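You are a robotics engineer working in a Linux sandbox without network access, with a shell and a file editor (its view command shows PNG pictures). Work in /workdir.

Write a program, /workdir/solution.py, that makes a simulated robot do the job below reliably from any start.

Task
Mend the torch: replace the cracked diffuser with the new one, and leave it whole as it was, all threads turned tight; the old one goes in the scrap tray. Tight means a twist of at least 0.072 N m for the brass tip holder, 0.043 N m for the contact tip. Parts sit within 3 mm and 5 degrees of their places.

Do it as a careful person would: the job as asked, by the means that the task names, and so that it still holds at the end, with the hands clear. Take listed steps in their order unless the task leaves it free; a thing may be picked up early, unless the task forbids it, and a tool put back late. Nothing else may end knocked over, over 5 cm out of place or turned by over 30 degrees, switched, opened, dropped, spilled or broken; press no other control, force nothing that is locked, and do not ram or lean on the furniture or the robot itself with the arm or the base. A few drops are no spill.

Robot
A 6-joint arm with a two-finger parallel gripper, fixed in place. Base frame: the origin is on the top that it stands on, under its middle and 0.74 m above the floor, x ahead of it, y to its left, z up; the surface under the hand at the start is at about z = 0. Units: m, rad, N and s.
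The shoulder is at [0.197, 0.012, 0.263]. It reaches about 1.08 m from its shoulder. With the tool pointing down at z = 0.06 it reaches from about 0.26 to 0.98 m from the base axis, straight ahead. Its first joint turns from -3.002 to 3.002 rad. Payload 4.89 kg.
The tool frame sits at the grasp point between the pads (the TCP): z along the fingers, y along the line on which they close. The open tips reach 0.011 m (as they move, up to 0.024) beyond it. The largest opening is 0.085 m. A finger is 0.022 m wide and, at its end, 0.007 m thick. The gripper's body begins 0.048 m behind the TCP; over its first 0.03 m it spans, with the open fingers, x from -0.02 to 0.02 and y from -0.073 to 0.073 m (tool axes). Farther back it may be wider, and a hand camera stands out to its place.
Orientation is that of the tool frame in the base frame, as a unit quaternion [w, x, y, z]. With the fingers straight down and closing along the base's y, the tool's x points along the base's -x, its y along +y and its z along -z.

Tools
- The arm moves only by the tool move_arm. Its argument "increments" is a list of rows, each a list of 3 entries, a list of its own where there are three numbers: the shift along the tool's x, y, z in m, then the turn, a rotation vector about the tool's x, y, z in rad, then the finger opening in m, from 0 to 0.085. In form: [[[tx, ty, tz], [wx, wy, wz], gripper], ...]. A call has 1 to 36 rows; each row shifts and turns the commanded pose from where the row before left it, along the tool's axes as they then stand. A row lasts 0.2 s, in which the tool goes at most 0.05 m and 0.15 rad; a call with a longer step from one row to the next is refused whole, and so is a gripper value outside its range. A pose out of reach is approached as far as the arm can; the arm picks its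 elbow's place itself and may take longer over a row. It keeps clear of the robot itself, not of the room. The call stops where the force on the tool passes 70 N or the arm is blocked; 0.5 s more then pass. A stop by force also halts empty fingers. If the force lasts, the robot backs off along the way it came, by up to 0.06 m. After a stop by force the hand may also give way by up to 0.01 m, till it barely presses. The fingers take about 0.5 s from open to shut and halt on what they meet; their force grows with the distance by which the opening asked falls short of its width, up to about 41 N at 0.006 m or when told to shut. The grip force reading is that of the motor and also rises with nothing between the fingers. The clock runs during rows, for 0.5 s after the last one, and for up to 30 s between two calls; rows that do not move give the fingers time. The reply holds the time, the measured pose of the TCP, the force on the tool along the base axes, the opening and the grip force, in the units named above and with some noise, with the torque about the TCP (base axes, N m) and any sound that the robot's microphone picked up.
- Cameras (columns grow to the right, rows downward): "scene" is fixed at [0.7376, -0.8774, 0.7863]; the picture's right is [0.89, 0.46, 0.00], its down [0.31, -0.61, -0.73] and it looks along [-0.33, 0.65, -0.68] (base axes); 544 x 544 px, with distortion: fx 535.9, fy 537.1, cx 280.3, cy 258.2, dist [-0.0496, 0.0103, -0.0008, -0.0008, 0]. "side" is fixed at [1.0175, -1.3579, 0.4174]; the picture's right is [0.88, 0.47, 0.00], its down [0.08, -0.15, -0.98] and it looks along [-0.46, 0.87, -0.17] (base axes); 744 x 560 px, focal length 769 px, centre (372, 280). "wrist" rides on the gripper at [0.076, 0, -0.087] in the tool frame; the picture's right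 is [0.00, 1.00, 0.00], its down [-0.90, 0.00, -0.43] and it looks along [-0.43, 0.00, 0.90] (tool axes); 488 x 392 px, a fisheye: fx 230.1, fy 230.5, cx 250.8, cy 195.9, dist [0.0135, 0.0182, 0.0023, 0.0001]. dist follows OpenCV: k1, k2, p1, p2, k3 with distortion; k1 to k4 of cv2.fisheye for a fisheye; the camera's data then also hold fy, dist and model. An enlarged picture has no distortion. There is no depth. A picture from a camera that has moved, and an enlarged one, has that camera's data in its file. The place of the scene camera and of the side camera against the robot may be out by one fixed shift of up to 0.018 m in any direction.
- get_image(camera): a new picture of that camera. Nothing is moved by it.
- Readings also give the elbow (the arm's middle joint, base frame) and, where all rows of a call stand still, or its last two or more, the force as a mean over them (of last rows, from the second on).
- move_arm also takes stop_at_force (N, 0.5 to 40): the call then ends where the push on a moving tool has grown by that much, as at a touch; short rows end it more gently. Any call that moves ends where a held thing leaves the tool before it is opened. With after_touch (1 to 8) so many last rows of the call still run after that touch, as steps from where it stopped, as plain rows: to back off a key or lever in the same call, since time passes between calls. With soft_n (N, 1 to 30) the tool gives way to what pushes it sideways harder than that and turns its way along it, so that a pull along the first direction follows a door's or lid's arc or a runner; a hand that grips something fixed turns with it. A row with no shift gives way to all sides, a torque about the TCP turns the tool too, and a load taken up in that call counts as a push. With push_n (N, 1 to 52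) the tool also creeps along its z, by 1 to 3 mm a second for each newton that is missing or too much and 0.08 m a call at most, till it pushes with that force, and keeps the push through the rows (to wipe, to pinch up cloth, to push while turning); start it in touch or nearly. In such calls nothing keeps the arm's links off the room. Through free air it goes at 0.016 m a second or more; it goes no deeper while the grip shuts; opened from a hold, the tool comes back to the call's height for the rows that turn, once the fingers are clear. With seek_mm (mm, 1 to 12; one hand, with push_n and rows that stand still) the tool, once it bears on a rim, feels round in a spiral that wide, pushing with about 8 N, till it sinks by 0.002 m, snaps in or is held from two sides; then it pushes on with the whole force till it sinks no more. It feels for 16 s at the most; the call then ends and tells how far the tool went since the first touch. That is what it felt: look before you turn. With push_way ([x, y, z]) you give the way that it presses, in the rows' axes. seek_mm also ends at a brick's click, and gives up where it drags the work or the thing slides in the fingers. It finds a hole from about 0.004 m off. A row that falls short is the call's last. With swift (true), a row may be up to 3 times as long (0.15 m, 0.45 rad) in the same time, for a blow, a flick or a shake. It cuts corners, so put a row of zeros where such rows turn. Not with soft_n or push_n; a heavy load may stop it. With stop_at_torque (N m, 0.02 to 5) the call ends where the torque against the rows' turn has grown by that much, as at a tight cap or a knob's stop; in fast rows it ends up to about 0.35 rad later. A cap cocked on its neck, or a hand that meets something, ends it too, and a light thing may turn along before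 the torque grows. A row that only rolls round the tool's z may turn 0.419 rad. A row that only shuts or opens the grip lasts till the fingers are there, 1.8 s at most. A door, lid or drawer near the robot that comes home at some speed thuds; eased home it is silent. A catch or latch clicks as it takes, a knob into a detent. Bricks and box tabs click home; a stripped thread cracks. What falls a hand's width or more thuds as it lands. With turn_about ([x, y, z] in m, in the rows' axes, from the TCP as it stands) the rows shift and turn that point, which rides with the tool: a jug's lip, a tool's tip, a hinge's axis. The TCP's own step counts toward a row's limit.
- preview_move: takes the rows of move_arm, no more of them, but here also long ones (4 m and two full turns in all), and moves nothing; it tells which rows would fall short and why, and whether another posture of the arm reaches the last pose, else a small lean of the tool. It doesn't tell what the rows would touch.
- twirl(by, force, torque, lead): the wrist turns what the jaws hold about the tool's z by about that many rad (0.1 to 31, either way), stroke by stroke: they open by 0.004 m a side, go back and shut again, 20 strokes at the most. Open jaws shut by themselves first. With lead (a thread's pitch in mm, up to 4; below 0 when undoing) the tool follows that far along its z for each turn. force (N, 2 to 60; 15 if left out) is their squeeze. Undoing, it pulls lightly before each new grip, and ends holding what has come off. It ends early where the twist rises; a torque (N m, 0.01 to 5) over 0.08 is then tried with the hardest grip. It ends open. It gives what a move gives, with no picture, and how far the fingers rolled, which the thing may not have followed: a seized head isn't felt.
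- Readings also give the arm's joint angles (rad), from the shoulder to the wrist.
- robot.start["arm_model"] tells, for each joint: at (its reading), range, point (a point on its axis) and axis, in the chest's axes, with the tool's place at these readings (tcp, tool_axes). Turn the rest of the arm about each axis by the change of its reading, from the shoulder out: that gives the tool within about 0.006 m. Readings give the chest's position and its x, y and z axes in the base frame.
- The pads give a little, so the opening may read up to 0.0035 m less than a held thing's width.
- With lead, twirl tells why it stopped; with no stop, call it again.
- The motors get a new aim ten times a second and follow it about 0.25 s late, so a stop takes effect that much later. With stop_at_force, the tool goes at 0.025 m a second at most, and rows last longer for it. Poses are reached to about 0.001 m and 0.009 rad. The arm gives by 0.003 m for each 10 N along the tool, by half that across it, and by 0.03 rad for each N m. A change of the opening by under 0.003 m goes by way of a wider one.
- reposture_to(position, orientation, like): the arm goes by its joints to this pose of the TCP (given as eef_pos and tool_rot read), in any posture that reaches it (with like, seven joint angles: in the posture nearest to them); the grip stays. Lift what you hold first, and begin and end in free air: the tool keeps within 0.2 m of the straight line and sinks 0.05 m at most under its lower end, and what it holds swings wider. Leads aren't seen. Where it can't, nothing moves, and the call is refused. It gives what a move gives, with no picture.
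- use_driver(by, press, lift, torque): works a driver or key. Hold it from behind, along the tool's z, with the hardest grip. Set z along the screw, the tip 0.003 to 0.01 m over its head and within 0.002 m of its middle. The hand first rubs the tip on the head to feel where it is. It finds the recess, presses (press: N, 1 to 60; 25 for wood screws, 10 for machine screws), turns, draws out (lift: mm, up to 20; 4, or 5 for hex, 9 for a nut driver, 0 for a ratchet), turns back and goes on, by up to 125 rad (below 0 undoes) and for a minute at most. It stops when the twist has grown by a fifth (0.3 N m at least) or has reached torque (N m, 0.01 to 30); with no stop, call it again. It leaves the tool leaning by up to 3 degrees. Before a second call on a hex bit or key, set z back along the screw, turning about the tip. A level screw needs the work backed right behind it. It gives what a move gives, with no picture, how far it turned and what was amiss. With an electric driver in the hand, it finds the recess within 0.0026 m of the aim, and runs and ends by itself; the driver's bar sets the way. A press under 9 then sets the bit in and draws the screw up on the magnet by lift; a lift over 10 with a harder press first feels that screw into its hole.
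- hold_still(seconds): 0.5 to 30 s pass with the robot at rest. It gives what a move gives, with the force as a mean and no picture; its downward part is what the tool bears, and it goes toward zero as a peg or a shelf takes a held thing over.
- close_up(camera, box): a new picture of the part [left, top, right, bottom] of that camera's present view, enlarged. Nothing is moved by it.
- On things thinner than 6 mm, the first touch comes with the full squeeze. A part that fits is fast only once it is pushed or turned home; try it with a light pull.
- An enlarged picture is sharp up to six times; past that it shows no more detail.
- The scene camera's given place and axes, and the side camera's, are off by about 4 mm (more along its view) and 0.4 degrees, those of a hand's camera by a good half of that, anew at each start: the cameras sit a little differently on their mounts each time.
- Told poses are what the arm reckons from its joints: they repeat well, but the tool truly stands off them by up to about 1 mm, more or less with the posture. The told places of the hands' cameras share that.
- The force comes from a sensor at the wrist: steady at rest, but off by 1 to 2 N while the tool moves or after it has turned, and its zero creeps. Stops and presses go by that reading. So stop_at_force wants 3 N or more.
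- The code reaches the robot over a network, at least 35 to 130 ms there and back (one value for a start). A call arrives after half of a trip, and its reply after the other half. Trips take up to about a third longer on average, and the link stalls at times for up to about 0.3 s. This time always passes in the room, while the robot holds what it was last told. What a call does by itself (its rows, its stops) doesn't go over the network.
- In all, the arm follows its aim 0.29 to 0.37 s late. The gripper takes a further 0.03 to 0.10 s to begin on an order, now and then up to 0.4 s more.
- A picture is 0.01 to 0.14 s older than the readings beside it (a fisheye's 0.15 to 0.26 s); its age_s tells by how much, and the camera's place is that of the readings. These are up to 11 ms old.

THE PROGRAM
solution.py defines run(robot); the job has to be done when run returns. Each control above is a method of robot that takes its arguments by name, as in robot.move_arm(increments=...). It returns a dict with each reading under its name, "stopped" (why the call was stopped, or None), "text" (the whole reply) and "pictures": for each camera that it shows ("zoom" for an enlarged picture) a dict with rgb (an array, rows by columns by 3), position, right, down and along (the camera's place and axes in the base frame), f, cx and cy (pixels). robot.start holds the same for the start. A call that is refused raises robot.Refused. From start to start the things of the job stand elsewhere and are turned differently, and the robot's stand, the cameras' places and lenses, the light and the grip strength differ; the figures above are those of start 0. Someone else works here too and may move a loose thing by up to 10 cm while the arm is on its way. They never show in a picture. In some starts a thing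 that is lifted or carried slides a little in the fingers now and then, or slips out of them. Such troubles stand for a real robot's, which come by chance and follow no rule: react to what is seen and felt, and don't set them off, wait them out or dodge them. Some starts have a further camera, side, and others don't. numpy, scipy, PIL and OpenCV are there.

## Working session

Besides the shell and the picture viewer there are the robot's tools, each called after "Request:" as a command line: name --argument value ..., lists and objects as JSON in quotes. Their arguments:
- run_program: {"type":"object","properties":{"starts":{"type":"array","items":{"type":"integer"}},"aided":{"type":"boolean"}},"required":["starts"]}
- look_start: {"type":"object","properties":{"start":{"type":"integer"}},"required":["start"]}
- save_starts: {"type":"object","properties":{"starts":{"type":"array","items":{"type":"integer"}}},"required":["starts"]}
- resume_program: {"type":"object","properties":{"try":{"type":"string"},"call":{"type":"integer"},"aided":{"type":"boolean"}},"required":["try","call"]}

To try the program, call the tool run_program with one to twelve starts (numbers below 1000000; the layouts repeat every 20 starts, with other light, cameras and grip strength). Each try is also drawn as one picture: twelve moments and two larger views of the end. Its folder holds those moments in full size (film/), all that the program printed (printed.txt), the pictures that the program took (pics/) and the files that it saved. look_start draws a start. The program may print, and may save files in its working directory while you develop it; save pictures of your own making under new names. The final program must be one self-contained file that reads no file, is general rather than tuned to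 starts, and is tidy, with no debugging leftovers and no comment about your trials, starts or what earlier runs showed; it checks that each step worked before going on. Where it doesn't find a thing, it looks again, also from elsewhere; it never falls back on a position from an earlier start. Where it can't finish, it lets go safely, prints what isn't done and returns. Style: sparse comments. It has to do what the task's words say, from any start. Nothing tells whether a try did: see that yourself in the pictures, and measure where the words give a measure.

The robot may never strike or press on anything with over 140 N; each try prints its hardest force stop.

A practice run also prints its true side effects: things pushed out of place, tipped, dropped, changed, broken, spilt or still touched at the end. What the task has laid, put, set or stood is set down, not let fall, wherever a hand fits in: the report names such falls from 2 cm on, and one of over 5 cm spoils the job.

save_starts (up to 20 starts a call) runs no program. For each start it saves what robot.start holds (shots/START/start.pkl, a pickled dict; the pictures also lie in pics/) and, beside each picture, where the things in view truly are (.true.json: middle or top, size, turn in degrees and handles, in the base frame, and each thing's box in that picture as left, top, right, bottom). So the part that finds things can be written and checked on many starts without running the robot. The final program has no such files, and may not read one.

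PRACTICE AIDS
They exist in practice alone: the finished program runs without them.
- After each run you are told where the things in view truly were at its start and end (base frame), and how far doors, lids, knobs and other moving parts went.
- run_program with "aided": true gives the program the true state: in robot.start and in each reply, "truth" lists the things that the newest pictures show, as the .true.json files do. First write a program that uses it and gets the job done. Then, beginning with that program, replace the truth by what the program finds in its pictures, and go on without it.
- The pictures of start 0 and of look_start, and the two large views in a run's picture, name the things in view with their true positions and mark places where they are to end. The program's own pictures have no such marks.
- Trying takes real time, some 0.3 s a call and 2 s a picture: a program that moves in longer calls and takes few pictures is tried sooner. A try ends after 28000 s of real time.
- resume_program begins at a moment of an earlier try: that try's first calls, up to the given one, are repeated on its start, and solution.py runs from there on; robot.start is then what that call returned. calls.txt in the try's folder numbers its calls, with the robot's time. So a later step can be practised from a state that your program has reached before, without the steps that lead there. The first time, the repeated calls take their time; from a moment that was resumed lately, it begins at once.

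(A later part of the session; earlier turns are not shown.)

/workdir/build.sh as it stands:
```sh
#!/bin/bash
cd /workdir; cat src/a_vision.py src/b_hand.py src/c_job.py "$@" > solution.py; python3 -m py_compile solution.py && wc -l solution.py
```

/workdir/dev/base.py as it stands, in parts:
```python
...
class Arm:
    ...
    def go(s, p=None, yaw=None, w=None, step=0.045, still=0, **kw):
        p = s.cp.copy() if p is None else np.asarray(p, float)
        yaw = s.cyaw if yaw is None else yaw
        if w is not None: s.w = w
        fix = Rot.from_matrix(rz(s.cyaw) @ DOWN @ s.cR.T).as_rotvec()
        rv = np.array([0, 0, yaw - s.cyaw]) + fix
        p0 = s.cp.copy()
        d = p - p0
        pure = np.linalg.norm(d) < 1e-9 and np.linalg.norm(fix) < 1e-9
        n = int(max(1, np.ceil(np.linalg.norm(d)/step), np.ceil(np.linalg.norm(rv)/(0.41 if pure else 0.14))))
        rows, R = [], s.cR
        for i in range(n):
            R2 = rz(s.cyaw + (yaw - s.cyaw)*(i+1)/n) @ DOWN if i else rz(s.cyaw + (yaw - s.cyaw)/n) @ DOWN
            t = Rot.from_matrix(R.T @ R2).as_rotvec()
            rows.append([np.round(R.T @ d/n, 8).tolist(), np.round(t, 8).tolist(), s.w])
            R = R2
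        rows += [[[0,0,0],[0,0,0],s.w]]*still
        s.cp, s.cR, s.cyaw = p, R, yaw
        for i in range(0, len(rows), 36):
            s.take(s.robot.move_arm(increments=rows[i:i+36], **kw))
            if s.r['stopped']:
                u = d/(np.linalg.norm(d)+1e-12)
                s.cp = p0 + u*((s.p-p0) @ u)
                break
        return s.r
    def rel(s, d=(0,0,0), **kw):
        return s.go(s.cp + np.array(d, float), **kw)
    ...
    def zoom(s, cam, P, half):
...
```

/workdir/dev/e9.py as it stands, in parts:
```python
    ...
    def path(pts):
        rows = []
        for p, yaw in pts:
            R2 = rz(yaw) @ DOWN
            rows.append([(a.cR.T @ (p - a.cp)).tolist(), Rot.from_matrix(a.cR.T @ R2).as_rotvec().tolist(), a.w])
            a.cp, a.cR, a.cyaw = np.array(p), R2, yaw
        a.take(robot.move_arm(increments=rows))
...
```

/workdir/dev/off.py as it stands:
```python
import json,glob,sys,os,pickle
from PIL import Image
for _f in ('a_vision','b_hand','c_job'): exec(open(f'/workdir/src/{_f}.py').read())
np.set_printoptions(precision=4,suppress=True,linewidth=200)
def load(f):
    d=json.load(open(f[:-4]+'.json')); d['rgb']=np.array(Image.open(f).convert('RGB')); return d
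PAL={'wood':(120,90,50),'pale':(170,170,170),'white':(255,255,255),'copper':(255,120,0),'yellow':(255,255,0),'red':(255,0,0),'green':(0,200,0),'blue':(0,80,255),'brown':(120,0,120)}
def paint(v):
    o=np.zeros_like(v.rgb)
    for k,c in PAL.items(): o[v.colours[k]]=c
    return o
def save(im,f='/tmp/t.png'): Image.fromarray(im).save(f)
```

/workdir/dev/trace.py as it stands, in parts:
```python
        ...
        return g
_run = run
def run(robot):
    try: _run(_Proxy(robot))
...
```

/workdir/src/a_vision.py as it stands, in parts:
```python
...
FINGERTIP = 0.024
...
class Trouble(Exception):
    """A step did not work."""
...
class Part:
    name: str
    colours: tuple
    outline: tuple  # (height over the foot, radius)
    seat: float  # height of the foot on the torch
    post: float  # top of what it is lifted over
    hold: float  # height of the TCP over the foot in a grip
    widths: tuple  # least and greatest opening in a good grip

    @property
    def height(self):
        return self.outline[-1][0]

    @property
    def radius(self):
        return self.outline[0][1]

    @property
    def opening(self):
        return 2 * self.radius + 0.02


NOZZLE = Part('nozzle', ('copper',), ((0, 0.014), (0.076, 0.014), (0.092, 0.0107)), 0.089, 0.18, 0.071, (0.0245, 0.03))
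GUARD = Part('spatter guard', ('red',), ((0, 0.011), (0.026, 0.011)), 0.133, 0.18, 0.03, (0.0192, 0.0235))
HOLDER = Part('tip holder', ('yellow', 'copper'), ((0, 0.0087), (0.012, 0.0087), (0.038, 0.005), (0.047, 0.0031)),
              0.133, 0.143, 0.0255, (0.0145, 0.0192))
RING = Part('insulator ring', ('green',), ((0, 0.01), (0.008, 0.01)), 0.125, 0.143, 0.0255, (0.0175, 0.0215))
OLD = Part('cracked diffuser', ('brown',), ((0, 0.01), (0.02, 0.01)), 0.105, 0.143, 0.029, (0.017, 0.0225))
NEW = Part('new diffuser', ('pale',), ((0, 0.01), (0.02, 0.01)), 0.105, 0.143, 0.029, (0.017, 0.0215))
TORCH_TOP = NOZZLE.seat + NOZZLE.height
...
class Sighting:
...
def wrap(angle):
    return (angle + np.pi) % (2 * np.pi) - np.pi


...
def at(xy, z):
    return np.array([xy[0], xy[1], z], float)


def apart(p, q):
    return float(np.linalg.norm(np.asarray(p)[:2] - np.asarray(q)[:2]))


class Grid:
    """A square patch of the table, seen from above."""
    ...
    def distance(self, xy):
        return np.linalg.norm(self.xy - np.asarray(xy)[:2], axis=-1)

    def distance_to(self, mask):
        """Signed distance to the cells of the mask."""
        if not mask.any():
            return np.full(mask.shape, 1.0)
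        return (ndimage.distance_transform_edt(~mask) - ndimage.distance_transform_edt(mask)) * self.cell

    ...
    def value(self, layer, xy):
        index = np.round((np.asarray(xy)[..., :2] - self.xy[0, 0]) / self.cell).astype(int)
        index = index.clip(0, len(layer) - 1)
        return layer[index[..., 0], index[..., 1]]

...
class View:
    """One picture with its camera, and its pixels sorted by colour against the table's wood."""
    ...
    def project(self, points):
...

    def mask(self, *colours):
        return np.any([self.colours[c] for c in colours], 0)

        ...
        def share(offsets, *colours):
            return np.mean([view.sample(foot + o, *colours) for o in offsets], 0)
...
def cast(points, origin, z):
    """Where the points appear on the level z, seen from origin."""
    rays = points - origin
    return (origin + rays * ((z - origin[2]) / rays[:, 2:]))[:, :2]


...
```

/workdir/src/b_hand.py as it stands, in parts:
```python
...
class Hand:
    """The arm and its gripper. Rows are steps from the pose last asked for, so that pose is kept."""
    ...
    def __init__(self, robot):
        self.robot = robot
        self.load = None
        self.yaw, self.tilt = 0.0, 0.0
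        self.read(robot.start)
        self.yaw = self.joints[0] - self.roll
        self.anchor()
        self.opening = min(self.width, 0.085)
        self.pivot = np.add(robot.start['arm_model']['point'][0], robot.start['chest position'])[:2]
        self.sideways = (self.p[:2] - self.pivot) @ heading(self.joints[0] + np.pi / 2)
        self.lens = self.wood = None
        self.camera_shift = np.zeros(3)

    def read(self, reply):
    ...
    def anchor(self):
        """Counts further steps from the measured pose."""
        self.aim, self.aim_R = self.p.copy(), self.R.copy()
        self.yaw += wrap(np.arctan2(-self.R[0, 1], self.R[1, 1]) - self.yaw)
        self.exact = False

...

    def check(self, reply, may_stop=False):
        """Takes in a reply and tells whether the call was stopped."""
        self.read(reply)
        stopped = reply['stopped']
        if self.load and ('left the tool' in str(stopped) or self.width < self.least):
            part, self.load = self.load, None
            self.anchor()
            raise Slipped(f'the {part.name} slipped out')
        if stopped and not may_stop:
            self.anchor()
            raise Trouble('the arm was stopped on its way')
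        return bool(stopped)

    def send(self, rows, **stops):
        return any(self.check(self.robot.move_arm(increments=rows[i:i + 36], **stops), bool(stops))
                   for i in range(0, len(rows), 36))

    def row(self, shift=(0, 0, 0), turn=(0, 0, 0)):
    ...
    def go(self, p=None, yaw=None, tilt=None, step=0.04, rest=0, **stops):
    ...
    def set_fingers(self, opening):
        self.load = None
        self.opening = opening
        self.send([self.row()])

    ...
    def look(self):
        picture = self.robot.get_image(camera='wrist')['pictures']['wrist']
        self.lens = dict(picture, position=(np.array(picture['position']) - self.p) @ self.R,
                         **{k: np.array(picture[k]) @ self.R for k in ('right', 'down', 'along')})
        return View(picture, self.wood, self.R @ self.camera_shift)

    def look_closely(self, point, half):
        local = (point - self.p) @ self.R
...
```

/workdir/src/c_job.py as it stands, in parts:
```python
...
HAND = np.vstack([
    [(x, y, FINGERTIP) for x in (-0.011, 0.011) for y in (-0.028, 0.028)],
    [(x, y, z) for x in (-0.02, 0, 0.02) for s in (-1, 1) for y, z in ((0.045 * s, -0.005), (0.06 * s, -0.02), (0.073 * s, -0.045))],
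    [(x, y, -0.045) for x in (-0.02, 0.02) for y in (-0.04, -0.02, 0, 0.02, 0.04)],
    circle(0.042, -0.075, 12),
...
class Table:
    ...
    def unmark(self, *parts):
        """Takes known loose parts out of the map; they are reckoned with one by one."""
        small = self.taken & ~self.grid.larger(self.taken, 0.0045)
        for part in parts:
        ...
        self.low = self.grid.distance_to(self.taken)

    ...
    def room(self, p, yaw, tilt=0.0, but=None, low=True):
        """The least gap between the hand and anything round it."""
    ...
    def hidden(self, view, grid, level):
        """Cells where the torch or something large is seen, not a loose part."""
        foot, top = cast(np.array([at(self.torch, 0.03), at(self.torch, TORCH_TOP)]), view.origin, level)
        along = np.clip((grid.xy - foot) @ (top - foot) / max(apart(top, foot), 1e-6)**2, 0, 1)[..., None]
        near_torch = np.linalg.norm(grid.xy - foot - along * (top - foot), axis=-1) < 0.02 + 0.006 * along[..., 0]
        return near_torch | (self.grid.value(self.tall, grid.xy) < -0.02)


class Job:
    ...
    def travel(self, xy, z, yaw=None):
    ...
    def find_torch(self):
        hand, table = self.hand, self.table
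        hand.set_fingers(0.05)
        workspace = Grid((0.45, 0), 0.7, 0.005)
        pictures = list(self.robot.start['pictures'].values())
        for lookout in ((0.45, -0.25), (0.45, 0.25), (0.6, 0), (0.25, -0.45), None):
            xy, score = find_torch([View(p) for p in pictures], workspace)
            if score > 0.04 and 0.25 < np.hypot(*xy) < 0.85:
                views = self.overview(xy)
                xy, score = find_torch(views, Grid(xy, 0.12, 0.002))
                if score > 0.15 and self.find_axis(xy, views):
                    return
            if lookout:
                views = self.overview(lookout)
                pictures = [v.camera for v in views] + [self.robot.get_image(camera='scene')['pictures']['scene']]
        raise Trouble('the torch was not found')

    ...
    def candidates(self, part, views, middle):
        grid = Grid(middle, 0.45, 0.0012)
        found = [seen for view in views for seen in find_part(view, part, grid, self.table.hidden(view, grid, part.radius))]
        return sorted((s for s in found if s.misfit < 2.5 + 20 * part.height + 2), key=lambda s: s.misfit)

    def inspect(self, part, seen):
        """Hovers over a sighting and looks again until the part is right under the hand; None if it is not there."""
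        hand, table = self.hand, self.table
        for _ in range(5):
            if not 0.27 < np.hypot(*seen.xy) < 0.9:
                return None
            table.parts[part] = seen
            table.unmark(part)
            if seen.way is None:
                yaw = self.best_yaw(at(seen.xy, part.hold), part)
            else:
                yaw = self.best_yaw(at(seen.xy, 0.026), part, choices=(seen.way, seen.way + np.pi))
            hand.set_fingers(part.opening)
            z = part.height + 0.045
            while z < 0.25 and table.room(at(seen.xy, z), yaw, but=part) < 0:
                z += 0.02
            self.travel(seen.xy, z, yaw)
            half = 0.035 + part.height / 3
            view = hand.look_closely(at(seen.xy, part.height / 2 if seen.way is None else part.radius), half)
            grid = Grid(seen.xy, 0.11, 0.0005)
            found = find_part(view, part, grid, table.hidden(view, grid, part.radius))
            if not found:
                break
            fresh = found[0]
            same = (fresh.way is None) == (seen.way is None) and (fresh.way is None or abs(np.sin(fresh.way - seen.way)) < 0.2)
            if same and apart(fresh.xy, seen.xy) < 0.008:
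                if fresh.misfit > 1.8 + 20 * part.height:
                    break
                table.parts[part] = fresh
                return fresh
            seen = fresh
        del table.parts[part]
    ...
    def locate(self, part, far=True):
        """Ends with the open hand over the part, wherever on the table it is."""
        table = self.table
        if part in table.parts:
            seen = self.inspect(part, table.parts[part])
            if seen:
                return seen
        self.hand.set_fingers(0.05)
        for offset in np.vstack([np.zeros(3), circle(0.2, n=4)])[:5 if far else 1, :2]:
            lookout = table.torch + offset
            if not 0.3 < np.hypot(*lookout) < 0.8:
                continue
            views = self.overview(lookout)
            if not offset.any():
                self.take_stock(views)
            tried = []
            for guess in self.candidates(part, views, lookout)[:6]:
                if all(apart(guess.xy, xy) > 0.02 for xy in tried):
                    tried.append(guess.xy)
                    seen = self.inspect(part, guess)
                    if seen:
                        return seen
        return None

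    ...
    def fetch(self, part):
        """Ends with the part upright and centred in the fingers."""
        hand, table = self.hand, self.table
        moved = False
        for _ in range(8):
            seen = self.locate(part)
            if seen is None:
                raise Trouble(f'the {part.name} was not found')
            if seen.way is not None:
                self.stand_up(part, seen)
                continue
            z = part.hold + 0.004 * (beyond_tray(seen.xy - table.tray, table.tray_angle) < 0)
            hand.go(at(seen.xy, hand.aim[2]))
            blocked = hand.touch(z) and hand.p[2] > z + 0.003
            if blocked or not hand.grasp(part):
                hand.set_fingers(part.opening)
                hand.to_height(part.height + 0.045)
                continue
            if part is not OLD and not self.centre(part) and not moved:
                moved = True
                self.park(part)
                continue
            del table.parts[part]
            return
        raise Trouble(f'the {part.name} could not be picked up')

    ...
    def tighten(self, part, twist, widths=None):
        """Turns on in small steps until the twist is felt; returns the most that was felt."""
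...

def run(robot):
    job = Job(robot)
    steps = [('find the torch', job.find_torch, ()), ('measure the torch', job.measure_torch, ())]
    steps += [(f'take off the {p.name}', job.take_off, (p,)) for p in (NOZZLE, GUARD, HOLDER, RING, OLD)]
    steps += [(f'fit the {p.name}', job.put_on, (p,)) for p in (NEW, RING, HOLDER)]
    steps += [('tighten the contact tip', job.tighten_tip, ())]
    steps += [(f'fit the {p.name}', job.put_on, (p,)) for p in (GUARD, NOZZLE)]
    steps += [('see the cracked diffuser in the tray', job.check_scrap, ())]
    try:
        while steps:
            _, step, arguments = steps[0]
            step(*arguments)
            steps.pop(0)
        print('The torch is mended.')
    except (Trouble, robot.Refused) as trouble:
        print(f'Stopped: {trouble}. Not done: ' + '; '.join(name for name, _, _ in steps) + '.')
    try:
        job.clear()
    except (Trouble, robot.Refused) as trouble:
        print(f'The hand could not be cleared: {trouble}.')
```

View /tmp/t.png

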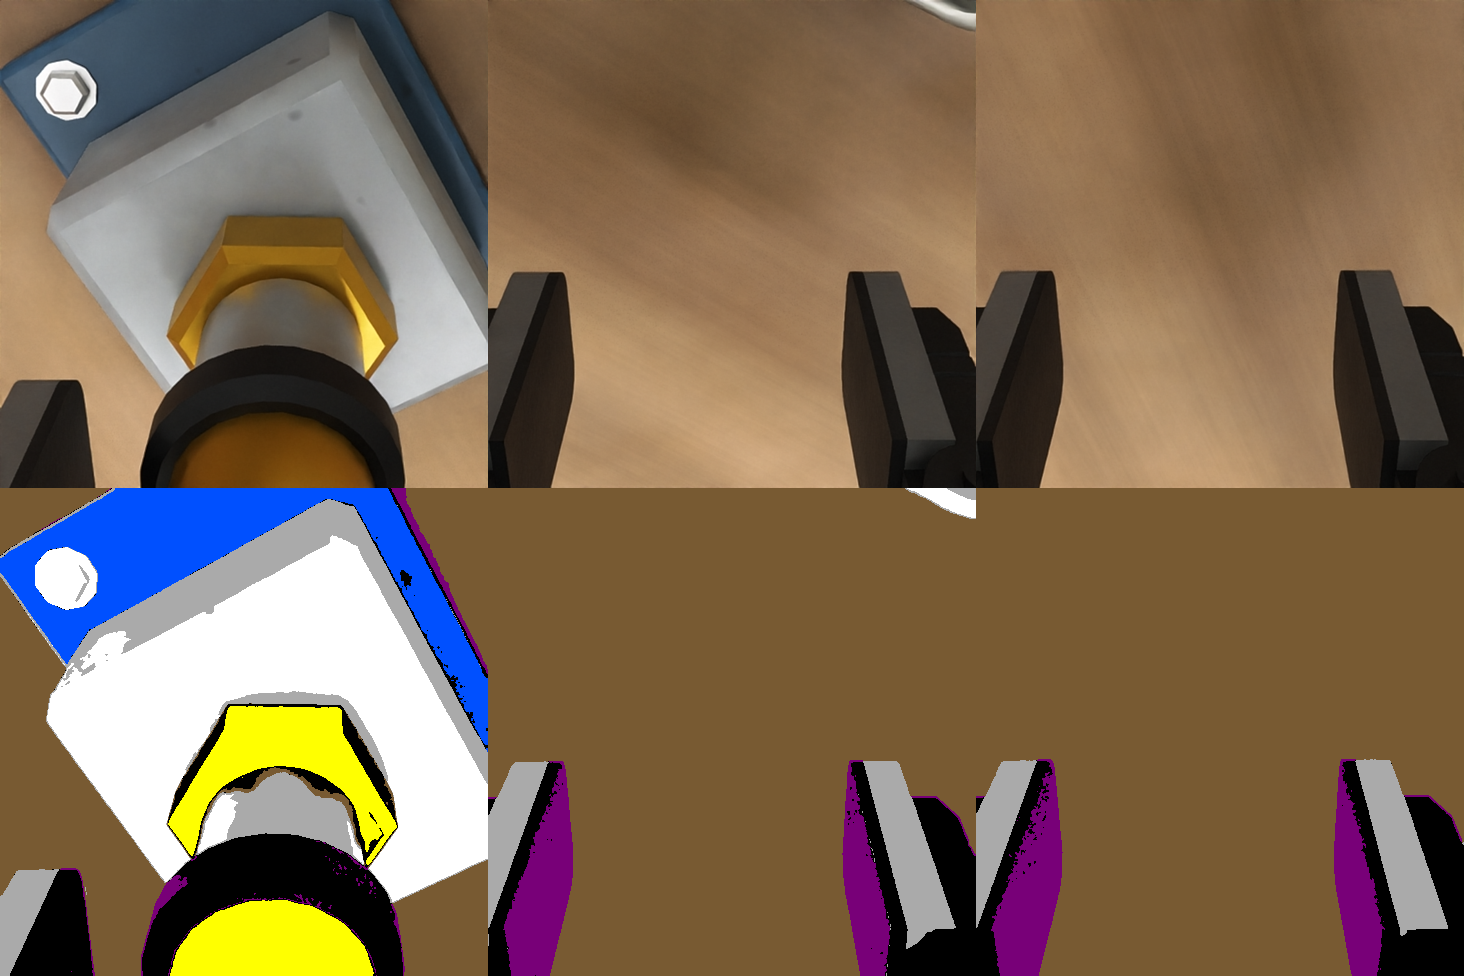

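```bash
cd /workdir; grep -n "\['" runs/022_start0/dbg.txt | grep -v "changed by\|heard" | cut -c1-250 | head -8; cat > /tmp/t4.py <<'E'
exec(open('/workdir/dev/off.py').read())
key=lambda f:int(os.path.basename(f).split('_')[0])
w=View(load(sorted(glob.glob('runs/022_start0/pics/*wrist.png'),key=key)[1])).wood
F=sorted(glob.glob('runs/022_start0/pics/*zoom.png'),key=key)
V=[View(load(f),w) for f in (F[2],F[5],F[7])]
save(np.vstack([np.hstack([v.rgb for v in V]),np.hstack([paint(v) for v in V])])[::2,::2])
E
python3 /tmp/t4.py; awk '/#77[0-9] |#78[0-9] /' runs/022_start0/dbg.txt | cut -c1-120
```

```text
366:    . #249 t363 travel/inspect p[0.0691, -0.277, 0.3235] q6 -0.96 w0.0402 F[0.0, 1.1, -1.1] Tz0.000 ['out of reach, approached as far as the arm can: row 20 (row ']
372:    . #254 t368 travel/inspect p[0.0693, -0.2769, 0.324] q6 -0.96 w0.0402 F[0.3, 1.5, -1.0] Tz-0.020 ['out of reach, approached as far as the arm can: row 1 (row 1']
887:   . #605 t839 travel/overview p[0.7128, -0.5436, 0.3722] q6 0.05 w0.0402 F[-1.4, -2.6, 0.8] Tz-0.030 ['out of reach, approached as far as the arm can: row 8 (row 8']
1111:    . #765 t1047 travel/inspect p[0.5019, -0.7548, 0.3155] q6 0.83 w0.0402 F[-0.1, 0.0, -0.6] Tz-0.020 ['out of reach, approached as far as the arm can: row 4 (row 4']
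1143:   . #782 t1073 travel/overview p[0.501, -0.7544, 0.3229] q6 0.83 w0.0499 F[0.1, -1.3, -1.0] Tz-0.010 ['out of reach, approached as far as the arm can: row 2 (row 2']
1187:    . #794 t1095 travel/inspect p[0.5938, -0.2524, 0.0432] q6 2.36 w0.0406 F[1.1, 0.5, -0.6] Tz-0.010 ['stopped in row 3: the held thing left the tool; the commande']
1668:    . #1133 t1535 travel/inspect p[0.4769, -0.261, 0.1258] q6 0.25 w0.0449 F[-1.0, -2.5, 1.0] Tz-0.030 ['stops so far: 1, the hardest at 70 N', 'stopped in row 5: the force on the tool passed its limit at ']
1674:   . #1134 t1536 set_fingers/let_go p[0.477, -0.2614, 0.1261] q6 0.25 w0.0569 F[-1.1, -2.6, 1.0] Tz-0.030 ['stops so far: 1, the hardest at 70 N']
   . #770 t1052 travel/over_torch p[0.5019, -0.7546, 0.3145] q6 0.83 w0.0519 F[-0.3, -0.1, -0.1] Tz-0.030 
   . #771 t1055 travel/over_torch p[0.5078, -0.2413, 0.3123] q6 1.26 w0.0519 F[-0.4, -0.8, -0.5] Tz-0.020 
   . #772 t1057 travel/over_torch p[0.5086, -0.2419, 0.1802] q6 1.26 w0.0519 F[0.0, -0.3, 0.3] Tz0.000 
   . #773 t1058 set_fingers/probe p[0.5086, -0.2419, 0.1802] q6 1.26 w0.0148 F[-0.4, -0.4, 0.0] Tz0.000 
   . #774 t1061 touch/probe p[0.5088, -0.2422, 0.1333] q6 1.26 w0.0148 F[0.5, 0.0, 0.1] Tz-0.010 
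   . #775 t1062 probe/recover p[0.5093, -0.2422, 0.1294] q6 1.26 w0.0152 F[-0.5, 0.7, 4.3] Tz-0.030 
    . #776 t1064 set_fingers/inspect p[0.5093, -0.2422, 0.1294] q6 1.26 w0.0402 F[0.1, -0.2, -0.3] Tz-0.010 
    . #777 t1066 travel/inspect p[0.5083, -0.2408, 0.3118] q6 1.26 w0.0402 F[0.5, 0.0, -1.4] Tz-0.010 
    . #778 t1069 travel/inspect p[0.5018, -0.7548, 0.3153] q6 0.83 w0.0402 F[0.0, 0.0, -0.4] Tz0.000 
    . #779 t1070 travel/inspect p[0.5021, -0.7546, 0.2562] q6 0.83 w0.0402 F[0.2, -0.5, -0.4] Tz0.010 
    . #780 picture
   . #781 t1072 set_fingers/locate p[0.5023, -0.7546, 0.2562] q6 0.83 w0.0499 F[0.0, -0.2, -0.2] Tz0.000 
   . #782 t1073 travel/overview p[0.501, -0.7544, 0.3229] q6 0.83 w0.0499 F[0.1, -1.3, -1.0] Tz-0.010 ['out of reach, ap
   . #783 t1077 travel/overview p[0.5066, -0.2396, 0.3173] q6 1.60 w0.0499 F[0.1, -0.7, -1.2] Tz0.000 
   . #784 picture
   . #785 t1080 spin/travel p[0.5064, -0.2397, 0.317] q6 -1.54 w0.0499 F[-3.1, -8.0, 3.2] Tz-0.070 
   . #786 t1081 travel/overview p[0.5063, -0.2397, 0.317] q6 -1.54 w0.0499 F[-2.3, -7.6, 3.1] Tz-0.070 
   . #787 picture
    . #788 t1085 set_fingers/inspect p[0.5063, -0.2397, 0.317] q6 -1.54 w0.0402 F[-2.7, -7.6, 3.0] Tz-0.060 
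    . #789 t1088 spin/travel p[0.5062, -0.2398, 0.3173] q6 2.27 w0.0402 F[0.2, 0.9, -1.5] Tz-0.010 
```

View /tmp/t.png

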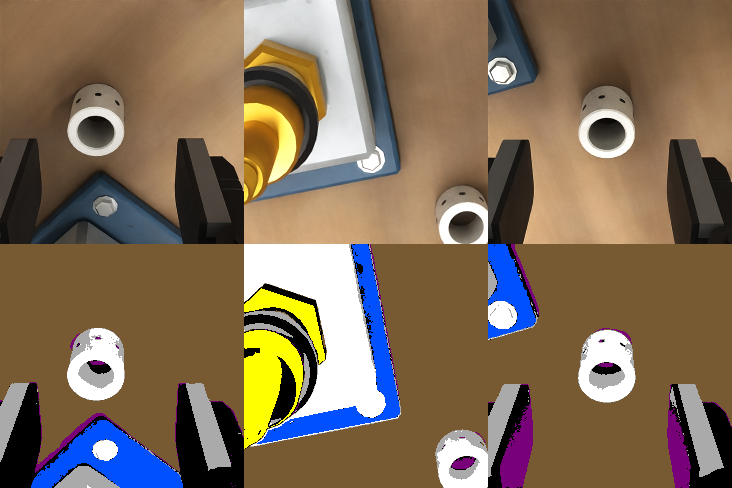

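```bash
cd /workdir; python3 - <<'E'
s=open('src/a_vision.py').read()
s=s.replace('''    def mask(self, *colours):''','''    def blank(self, points):
        """Leaves out what a convex body with these corners covers."""
        cover = np.zeros(self.rgb.shape[:2], np.uint8)
        cv2.fillConvexPoly(cover, cv2.convexHull(self.project(points).clip(-2e4, 2e4).astype(np.int32)), 1)
        for pixels in self.colours.values():
            pixels[cover > 0] = False

    def mask(self, *colours):''')
s=s.replace('''    @property
    def opening(self):
        return 2 * self.radius + 0.02
''','''    @property
    def opening(self):
        return 2 * self.radius + 0.022

    @property
    def slack(self):
        """The misfit in mm up to which a patch may be this part; less for colours that other things share."""
        return 3.2 if self.colours[0] in ('pale', 'brown') else 5 + 60 * self.height
''')
open('src/a_vision.py','w').write(s)

s=open('src/b_hand.py').read()
s=s.replace('''        return View(picture, self.wood, self.R @ self.camera_shift)

    def look_closely''','''        return self.view(picture)

    def look_closely''')
s=s.replace('''        return View(picture, self.wood, self.R @ self.camera_shift)
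''','''        return self.view(picture)

    def view(self, picture):
        view = View(picture, self.wood, self.R @ self.camera_shift)
        inner = self.width / 2 - 0.003
        finger = np.array([(x, y, z) for x in (-0.014, 0.014) for y, z in (
            (inner, 0.027), (inner + 0.018, 0.027), (inner + 0.035, 0), (0.08, -0.03), (0.08, -0.06), (inner, -0.06))])
        for side in (1, -1):
            view.blank(self.p + (finger * (1, side, 1)) @ self.R.T)
        return view
''')
s=s.replace('''        return any(self.check(self.robot.move_arm(increments=rows[i:i + 36], **stops), bool(stops))
                   for i in range(0, len(rows), 36))
''','''        for i in range(0, len(rows), 36):
            if self.check(self.robot.move_arm(increments=rows[i:i + 36], **stops), bool(stops)):
                return True
        if np.linalg.norm(self.p - self.aim) > 0.007 or np.linalg.norm(self.R - self.aim_R) > 0.1:
            self.anchor()
            raise Trouble('the arm fell short of its aim')
        return False
''')
s=s.replace('''        self.yaw += wrap(np.arctan2(-self.R[0, 1], self.R[1, 1]) - self.yaw)
''','''        self.yaw = self.joints[0] - self.roll
        self.yaw += wrap(np.arctan2(-self.R[0, 1], self.R[1, 1]) - self.yaw)
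        self.tilt = 0.0 if self.R[2, 2] < -0.998 else np.arctan2(self.R[2, 0], -self.R[2, 2])
''')
s=s.replace("        self.yaw, self.tilt = 0.0, 0.0\n","").replace("        self.yaw = self.joints[0] - self.roll\n        self.anchor()\n","        self.anchor()\n")
s=s.replace('''    def check(self, reply''','''    def reaches(self, xy, far=0.88):
        return 0.3 < apart(xy, self.pivot) < far

    def check(self, reply''')
open('src/b_hand.py','w').write(s)

s=open('src/c_job.py').read()
a=s.index("        foot, top = cast("); b=s.index("        return near_torch")
s=s[:a]+'''        covered = self.grid.value(self.tall, grid.xy) < -0.015
        for z in np.arange(0.04, min(TORCH_TOP, view.origin[2] - 0.02), 0.008):
            scale = (view.origin[2] - level) / (view.origin[2] - z)
            covered |= grid.distance(cast(at(self.torch, z)[None], view.origin, level)[0]) < 0.018 * scale
        return covered
'''+s[s.index("\n",b)+1:]
s=s.replace("[(x, y, FINGERTIP) for x in (-0.011, 0.011) for y in (-0.028, 0.028)],","[(x, y, FINGERTIP) for x in (-0.011, 0.011) for y in (-0.028, -0.02, 0.02, 0.028)],").replace("[(x, y, -0.045) for x in (-0.02, 0.02)","[(x, y, -0.045) for x in (-0.02, 0, 0.02)")
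s=s.replace("if s.misfit < 2.5 + 20 * part.height + 2)","if s.misfit < part.slack and self.hand.reaches(s.xy))")
s=s.replace('''            if not 0.27 < np.hypot(*seen.xy) < 0.9:
                return None
''','')
s=s.replace('''            while z < 0.25 and table.room(at(seen.xy, z), yaw, but=part) < 0:
                z += 0.02
            self.travel(seen.xy, z, yaw)
''','''            while z < 0.22 and table.room(at(seen.xy, z), yaw, but=part) < 0.012:
                z += 0.02
            self.travel(seen.xy, z, yaw)
''')
s=s.replace('''            if not found:
                break
''','''            if not found or found[0].misfit > part.slack or not hand.reaches(found[0].xy):
                break
''')
s=s.replace("if not 0.3 < np.hypot(*lookout) < 0.8:","if not self.hand.reaches(lookout, 0.78):").replace("if score > 0.04 and 0.25 < np.hypot(*xy) < 0.85:","if score > 0.04 and hand.reaches(xy, 0.8):")
s=s.replace("for guess in self.candidates(part, views, lookout)[:6]:","for guess in self.candidates(part, views, lookout)[:5]:")
open('src/c_job.py','w').write(s)
E
./build.sh dev/trace.py
cat > /tmp/t4.py <<'E'
exec(open('/workdir/dev/off.py').read())
key=lambda f:int(os.path.basename(f).split('_')[0])
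W=sorted(glob.glob('runs/022_start0/pics/*wrist.png'),key=key); F=sorted(glob.glob('runs/022_start0/pics/*zoom.png'),key=key)
h=Hand.__new__(Hand); h.wood=View(load(W[1])).wood; h.camera_shift=np.array([0.0,0,0]); V=[]
for f,w in ((W[1],0.05),(F[2],0.04),(F[7],0.04)):
    p=load(f); A=np.array([p['right'],p['down'],p['along']]).T; B=np.array([[0,1,0],[-.9028,0,-.43],[-.43,0,.9028]]).T
    h.R=A@B.T; h.p=np.array(p['position'])-h.R@[.076,0,-.087]; h.width=w; V.append(h.view(p))
pad=lambda im:np.pad(im,((0,488-len(im)),(0,0),(0,0)))
save(np.vstack([np.hstack([pad(v.rgb) for v in V]),np.hstack([pad(paint(v)) for v in V])])[::2,::2])
E
python3 /tmp/t4.py
```

```text
1144 solution.py
```

View /tmp/t.png

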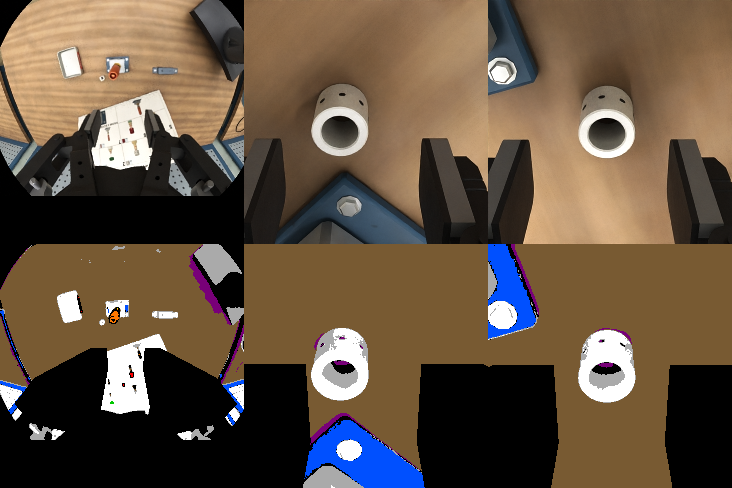

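```bash
cd /workdir; python3 - <<'E'
s=open('src/a_vision.py').read()
s=s.replace('''        """Leaves out what a convex body with these corners covers."""''','''        """Leaves out the finger-like colours where a convex body with these corners is seen."""''')
s=s.replace('''        for pixels in self.colours.values():
            pixels[cover > 0] = False''','''        for colour in ('white', 'pale', 'brown'):
            self.colours[colour][cover > 0] = False''')
open('src/a_vision.py','w').write(s)
s=open('src/c_job.py').read()
s=s.replace('''            hand.set_fingers(part.opening)
            z = part.height + 0.045''','''            hand.set_fingers(0.058)
            z = part.height + 0.045''')
s=s.replace('''            hand.go(at(seen.xy, hand.aim[2]))
''','''            hand.opening = part.opening
            hand.go(at(seen.xy, hand.aim[2]), rest=1)
''')
s=s.replace('''def run(robot):
    job = Job(robot)
    steps =''','''def plan(job):
    steps =''').replace('''job.check_scrap, ())]
    try:''','''job.check_scrap, ())]
    return steps


def run(robot):
    job = Job(robot)
    steps = plan(job)
    try:''')
open('src/c_job.py','w').write(s)
s=open('dev/trace.py').read()
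s=s.replace("_run = run\n",'''import pickle as _pk, zlib as _zl, base64 as _b64
_STATE = None
_PARTS = {p.name: p for p in (NOZZLE, GUARD, HOLDER, RING, OLD, NEW)}
def _dump(job, i):
    t, h = job.table, job.hand
    if t.grid is None: return
    d = dict(i=i, torch=t.torch, tray=t.tray, tray_angle=t.tray_angle, parts={p.name: vars(s) for p, s in t.parts.items()}, taken=t.taken, tall=t.tall < 0,
             rise=job.rise, wood=h.wood, shift=h.camera_shift, lens=dict(h.lens, rgb=np.zeros_like(h.lens['rgb'])))
    open('state_%d.txt' % _N[0], 'w').write(_b64.b64encode(_zl.compress(_pk.dumps(d))).decode())
def _restore(job):
    d = _pk.loads(_zl.decompress(_b64.b64decode(_STATE))); t, h = job.table, job.hand
    t.torch, t.tray, t.tray_angle, t.taken = d['torch'], d['tray'], d['tray_angle'], d['taken']
    t.parts = {_PARTS[k]: Sighting(**v) for k, v in d['parts'].items()}
    t.grid = Grid(t.torch, 0.6, 0.003); t.tall = t.grid.distance_to(d['tall']); t.unmark()
    job.rise, h.wood, h.camera_shift, h.lens = d['rise'], d['wood'], d['shift'], d['lens']
    return d['i']
_plan = plan
def plan(job):
    def one(i, f):
        def g(*a): _dump(job, i); print('== step', i, 'after call', _N[0], file=_F); return f(*a)
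        return g
    steps = [(n, one(i, f), a) for i, (n, f, a) in enumerate(_plan(job))]
    return steps[_restore(job):] if _STATE else steps
_run = run
''')
open('dev/trace.py','w').write(s)
E
cat > dev/from.sh <<'E'
#!/bin/bash
# from.sh run call [extra files]
cd /workdir; echo "_STATE = '$(cat runs/$1/state_$2.txt)'" > /tmp/state.py; shift; shift; ./build.sh dev/trace.py /tmp/state.py "$@"
E
cat > dev/sum.sh <<'E'
#!/bin/bash
cd /workdir; grep -v '^ *\. \|find_part\|> is_fast\|> turn_in\|candidates\|> set_down\|> probe\|> inspect\|> locate\|> centre\|> work_down\|> tighten(' runs/$1/dbg.txt | cut -c1-${2:-170} | uniq -c | sed -e 's/^ *1 //'
E
chmod +x dev/*.sh; ./build.sh dev/trace.py
```

```text
1173 solution.py
```

Request:
run_program --starts '[0]'

```text
start 0: the program ran to its end; ended at 682 s after 464 calls; force stops 0; side effects: none; picture: runs/023_start0/film.png
truly, at the start (base frame, m): diffuser middle [0.567, -0.261, 0.01], turned -96.0 degrees; copper nozzle middle [0.484, -0.251, 0.135], turned -45.0 degrees; scrap top [0.607, -0.409, 0.004], turned -128.0 degrees
truly, at the end (base frame, m): diffuser middle [0.484, -0.251, 0.115], turned -89.0 degrees; spatter guard middle [0.484, -0.251, 0.146], turned -39.0 degrees; contact tip middle [0.484, -0.251, 0.164], turned 51.0 degrees; copper nozzle middle [0.484, -0.251, 0.135], turned -151.0 degrees; cracked diffuser middle [0.606, -0.408, 0.014], turned -28.0 degrees; scrap top [0.607, -0.409, 0.004], turned -128.0 degrees; scrap tray middle [0.607, -0.409, 0.014], turned -128.0 degrees; leaflet middle [0.668, -0.05, 0.133], turned -25.0 degrees
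Stopped: the cracked diffuser was not seen in the tray. Not done: see the cracked diffuser in the tray.
```

```bash
cd /workdir; dev/sum.sh 023_start0 | sed -n '/step 7/,$p' | head -100; sed -n '/> tighten(tip/,/== step 11/p' runs/023_start0/dbg.txt | cut -c1-150; sed -n '/== step 13/,$p' runs/023_start0/dbg.txt | grep find_part | head -3
```

```text
== step 7 after call 147
> put_on(new diffuser)
 > fetch(new diffuser)
   < inspect(new diffuser S(0.5644 -0.2555 way=5.27 mis=1.33)) = S(0.5662 -0.2612 way=None mis=0.22)
  < locate(new diffuser) = S(0.5662 -0.2612 way=None mis=0.22)
  < centre(new diffuser) = False
  > park(new diffuser)
   < set_down(new diffuser [0.4896, -0.4699]) = True
   < inspect(new diffuser S(0.4896 -0.4699 way=None mis=0.00)) = S(0.4895 -0.4698 way=None mis=0.21)
  < locate(new diffuser) = S(0.4895 -0.4698 way=None mis=0.21)
  < centre(new diffuser) = True
 > push_on(new diffuser)
  < work_down(new diffuser 0.1342 arr) = 0.0001
 < probe(new diffuser) = 0.0001
== step 8 after call 192
> put_on(insulator ring)
 > fetch(insulator ring)
   < inspect(insulator ring S(0.3846 -0.3889 way=None mis=0.00)) = S(0.3836 -0.3896 way=None mis=0.16)
  < locate(insulator ring) = S(0.3836 -0.3896 way=None mis=0.16)
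  < centre(insulator ring) = True
 > push_on(insulator ring)
  < work_down(insulator ring 0.1507 arr) = -0.0003
 < probe(insulator ring) = -0.0002
== step 9 after call 220
> put_on(tip holder)
 > fetch(tip holder)
   < inspect(tip holder S(0.6396 -0.2929 way=None mis=0.00)) = S(0.6386 -0.2928 way=None mis=0.36)
  < locate(tip holder) = S(0.6386 -0.2928 way=None mis=0.36)
  < centre(tip holder) = True
 > screw_on()
  > start_thread()
   < turn_in() = False
   < is_fast() = True
  > find_flats()
      5   < turn_in() = False
  < turn_in() = True
  < tighten(tip holder 0.1700) = 0.1800
 < probe(tip holder) = -0.0004
== step 10 after call 321
> tighten_tip()
 < tighten(tip holder 0.0850 [0.0080,0.0125]) = 0.1000
== step 11 after call 330
> put_on(spatter guard)
 > fetch(spatter guard)
   < inspect(spatter guard S(0.4656 -0.3889 way=None mis=0.00)) = S(0.4653 -0.3895 way=None mis=0.28)
  < locate(spatter guard) = S(0.4653 -0.3895 way=None mis=0.28)
  < centre(spatter guard) = True
 > push_on(spatter guard)
  < work_down(spatter guard 0.1632 arr) = -0.0004
 < probe(spatter guard) = 0.0000
== step 12 after call 367
> put_on(nozzle)
 > fetch(nozzle)
   < inspect(nozzle S(0.3456 -0.2689 way=None mis=0.00)) = S(0.3439 -0.2687 way=None mis=1.52)
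  < locate(nozzle) = S(0.3439 -0.2687 way=None mis=1.52)
  < centre(nozzle) = True
 > push_on(nozzle)
  < work_down(nozzle 0.1702 arr) = -0.0007
 < probe(nozzle) = 0.0000
== step 13 after call 397
> check_scrap()
  < find_tray([]) = [[0.6056, -0.4079],0.8727,1.8481]
 > fetch(cracked diffuser)
   < inspect(cracked diffuser S(0.6066 -0.4099 way=None mis=0.00)) = S(0.6054 -0.4124 way=None mis=0.21)
  < locate(cracked diffuser) = S(0.6054 -0.4124 way=None mis=0.21)
 > scrap(cracked diffuser)
   < find_tray([]) = [[0.6076, -0.4059],0.8727,1.9290]
  < set_down(cracked diffuser [0.6076, -0.4059] 0.0040) = True
  < find_tray([]) = [[0.6066, -0.4069],0.8727,1.8381]
 > fetch(cracked diffuser)
   < inspect(cracked diffuser S(0.6076 -0.4059 way=None mis=0.00)) = S(0.6085 -0.4056 way=None mis=0.17)
  < locate(cracked diffuser) = S(0.6085 -0.4056 way=None mis=0.17)
 > scrap(cracked diffuser)
   < find_tray([]) = [[0.6086, -0.4079],0.8727,1.9195]
  < set_down(cracked diffuser [0.6086, -0.4079] 0.0040) = True
  < find_tray([]) = [[0.6076, -0.4089],0.8727,1.8523]
 > fetch(cracked diffuser)
   < inspect(cracked diffuser S(0.6086 -0.4079 way=None mis=0.00)) = S(0.6081 -0.4085 way=None mis=0.21)
  < locate(cracked diffuser) = S(0.6081 -0.4085 way=None mis=0.21)
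 > scrap(cracked diffuser)
   < find_tray([]) = [[0.6066, -0.4099],0.8727,1.9292]
  < set_down(cracked diffuser [0.6066, -0.4099] 0.0040) = True
! check_scrap Trouble('the cracked diffuser was not seen in the tray')
> clear()
 > let_go()
  > tighten(tip holder 0.1700)
   . #305 t469 set_fingers/tighten p[0.4844, -0.2504, 0.1612] q6 -2.43 w0.0261 F[0.3, 0.7, -0.7] Tz0.010 
   . #306 t470 set_fingers/grasp p[0.4844, -0.2504, 0.1613] q6 -2.43 w0.0160 F[0.2, 1.0, -0.6] Tz0.000 
   . #307 t471 spin/tighten p[0.4844, -0.2504, 0.1613] q6 -2.40 w0.0160 F[0.4, 1.2, 0.2] Tz0.110 
   . #308 t472 spin/tighten p[0.4844, -0.2504, 0.1613] q6 -2.37 w0.0160 F[0.2, 0.9, 0.4] Tz0.070 
   . #309 t473 spin/tighten p[0.4844, -0.2504, 0.1613] q6 -2.35 w0.0160 F[-0.1, 1.1, 0.0] Tz0.150 
   . #310 t474 spin/tighten p[0.4844, -0.2504, 0.1613] q6 -2.31 w0.0160 F[0.6, 0.4, 0.0] Tz0.140 
   . #311 t475 spin/tighten p[0.4844, -0.2504, 0.1613] q6 -2.29 w0.0160 F[0.2, -0.1, -0.1] Tz0.130 
   . #312 t476 spin/tighten p[0.4844, -0.2504, 0.1613] q6 -2.25 w0.0160 F[0.0, 0.4, -0.3] Tz0.180 
   . #313 t477 spin/tighten p[0.4845, -0.2504, 0.1613] q6 -2.22 w0.0160 F[0.4, 0.8, -0.1] Tz0.190 
   . #314 t478 set_fingers/tighten p[0.4845, -0.2504, 0.1612] q6 -2.22 w0.0261 F[0.6, 0.8, 0.0] Tz0.010 
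  < tighten(tip holder 0.1700) = 0.1800
 . #315 t479 set_fingers/put_on p[0.4845, -0.2503, 0.1611] q6 -2.22 w0.0394 F[0.7, 0.8, 0.3] Tz0.020 
 > probe(tip holder)
  . #316 t480 travel/over_torch p[0.4841, -0.2503, 0.2189] q6 -2.22 w0.0394 F[0.7, 0.9, -0.8] Tz0.010 
  . #317 t482 travel/over_torch p[0.4833, -0.2508, 0.2191] q6 -2.20 w0.0394 F[0.5, 0.9, -0.9] Tz0.010 
  . #318 t483 realign/travel p[0.4833, -0.2508, 0.2191] q6 -2.20 w0.0394 F[0.1, 0.7, -0.7] Tz0.000 
  . #319 t484 set_fingers/probe p[0.4833, -0.2508, 0.2191] q6 -2.20 w0.0000 F[0.4, 0.6, -0.9] Tz0.010 
  . #320 t486 touch/probe p[0.4835, -0.2509, 0.2038] q6 -2.20 w0.0000 F[0.4, 0.3, 1.3] Tz0.020 ['stopped in row 1: the force on the tool changed by as
  . #321 t487 probe/put_on p[0.4836, -0.2508, 0.2098] q6 -2.20 w0.0000 F[0.3, 0.6, 0.2] Tz-0.010 
 < probe(tip holder) = -0.0004
== step 10 after call 321
> tighten_tip()
 . #322 t488 set_fingers/tighten_tip p[0.4836, -0.2508, 0.2098] q6 -2.20 w0.0261 F[0.0, 0.9, 0.5] Tz-0.020 
 . #323 t489 travel/over_torch p[0.4836, -0.2508, 0.2098] q6 -2.20 w0.0261 F[0.3, 0.8, 0.2] Tz-0.010 
 . #324 t490 realign/travel p[0.4836, -0.2508, 0.2098] q6 -2.20 w0.0261 F[0.1, 0.9, 0.2] Tz0.010 
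 . #325 t491 travel/over_torch p[0.4838, -0.2508, 0.1831] q6 -2.20 w0.0261 F[0.2, 0.2, 1.1] Tz0.030 
 > tighten(tip holder 0.0850 [0.0080,0.0125])
  . #326 t492 set_fingers/tighten p[0.4838, -0.2508, 0.1832] q6 -2.20 w0.0261 F[-0.6, 0.4, 1.1] Tz0.020 
  . #327 t493 set_fingers/grasp p[0.4841, -0.2509, 0.1836] q6 -2.20 w0.0105 F[2.5, -0.2, 0.6] Tz0.020 
  . #328 t494 spin/tighten p[0.4841, -0.2509, 0.1836] q6 -2.17 w0.0105 F[3.9, 1.2, 0.3] Tz0.100 
  . #329 t495 spin/tighten p[0.4842, -0.251, 0.1836] q6 -2.14 w0.0105 F[4.0, 1.9, 0.1] Tz0.110 
  . #330 t496 set_fingers/tighten p[0.4836, -0.2512, 0.183] q6 -2.14 w0.0261 F[0.1, 0.3, 0.9] Tz0.010 
 < tighten(tip holder 0.0850 [0.0080,0.0125]) = 0.1000
== step 11 after call 330
 < find_part(cracked diffuser) = [S(0.6091 -0.4143 way=None mis=4.49)]
    < find_part(cracked diffuser  arr) = [S(0.6054 -0.4124 way=None mis=0.21)]
 < find_part(cracked diffuser) = [S(0.6092 -0.4082 way=None mis=4.51),S(0.6411 -0.3582 way=5.69 mis=10.02)]
```

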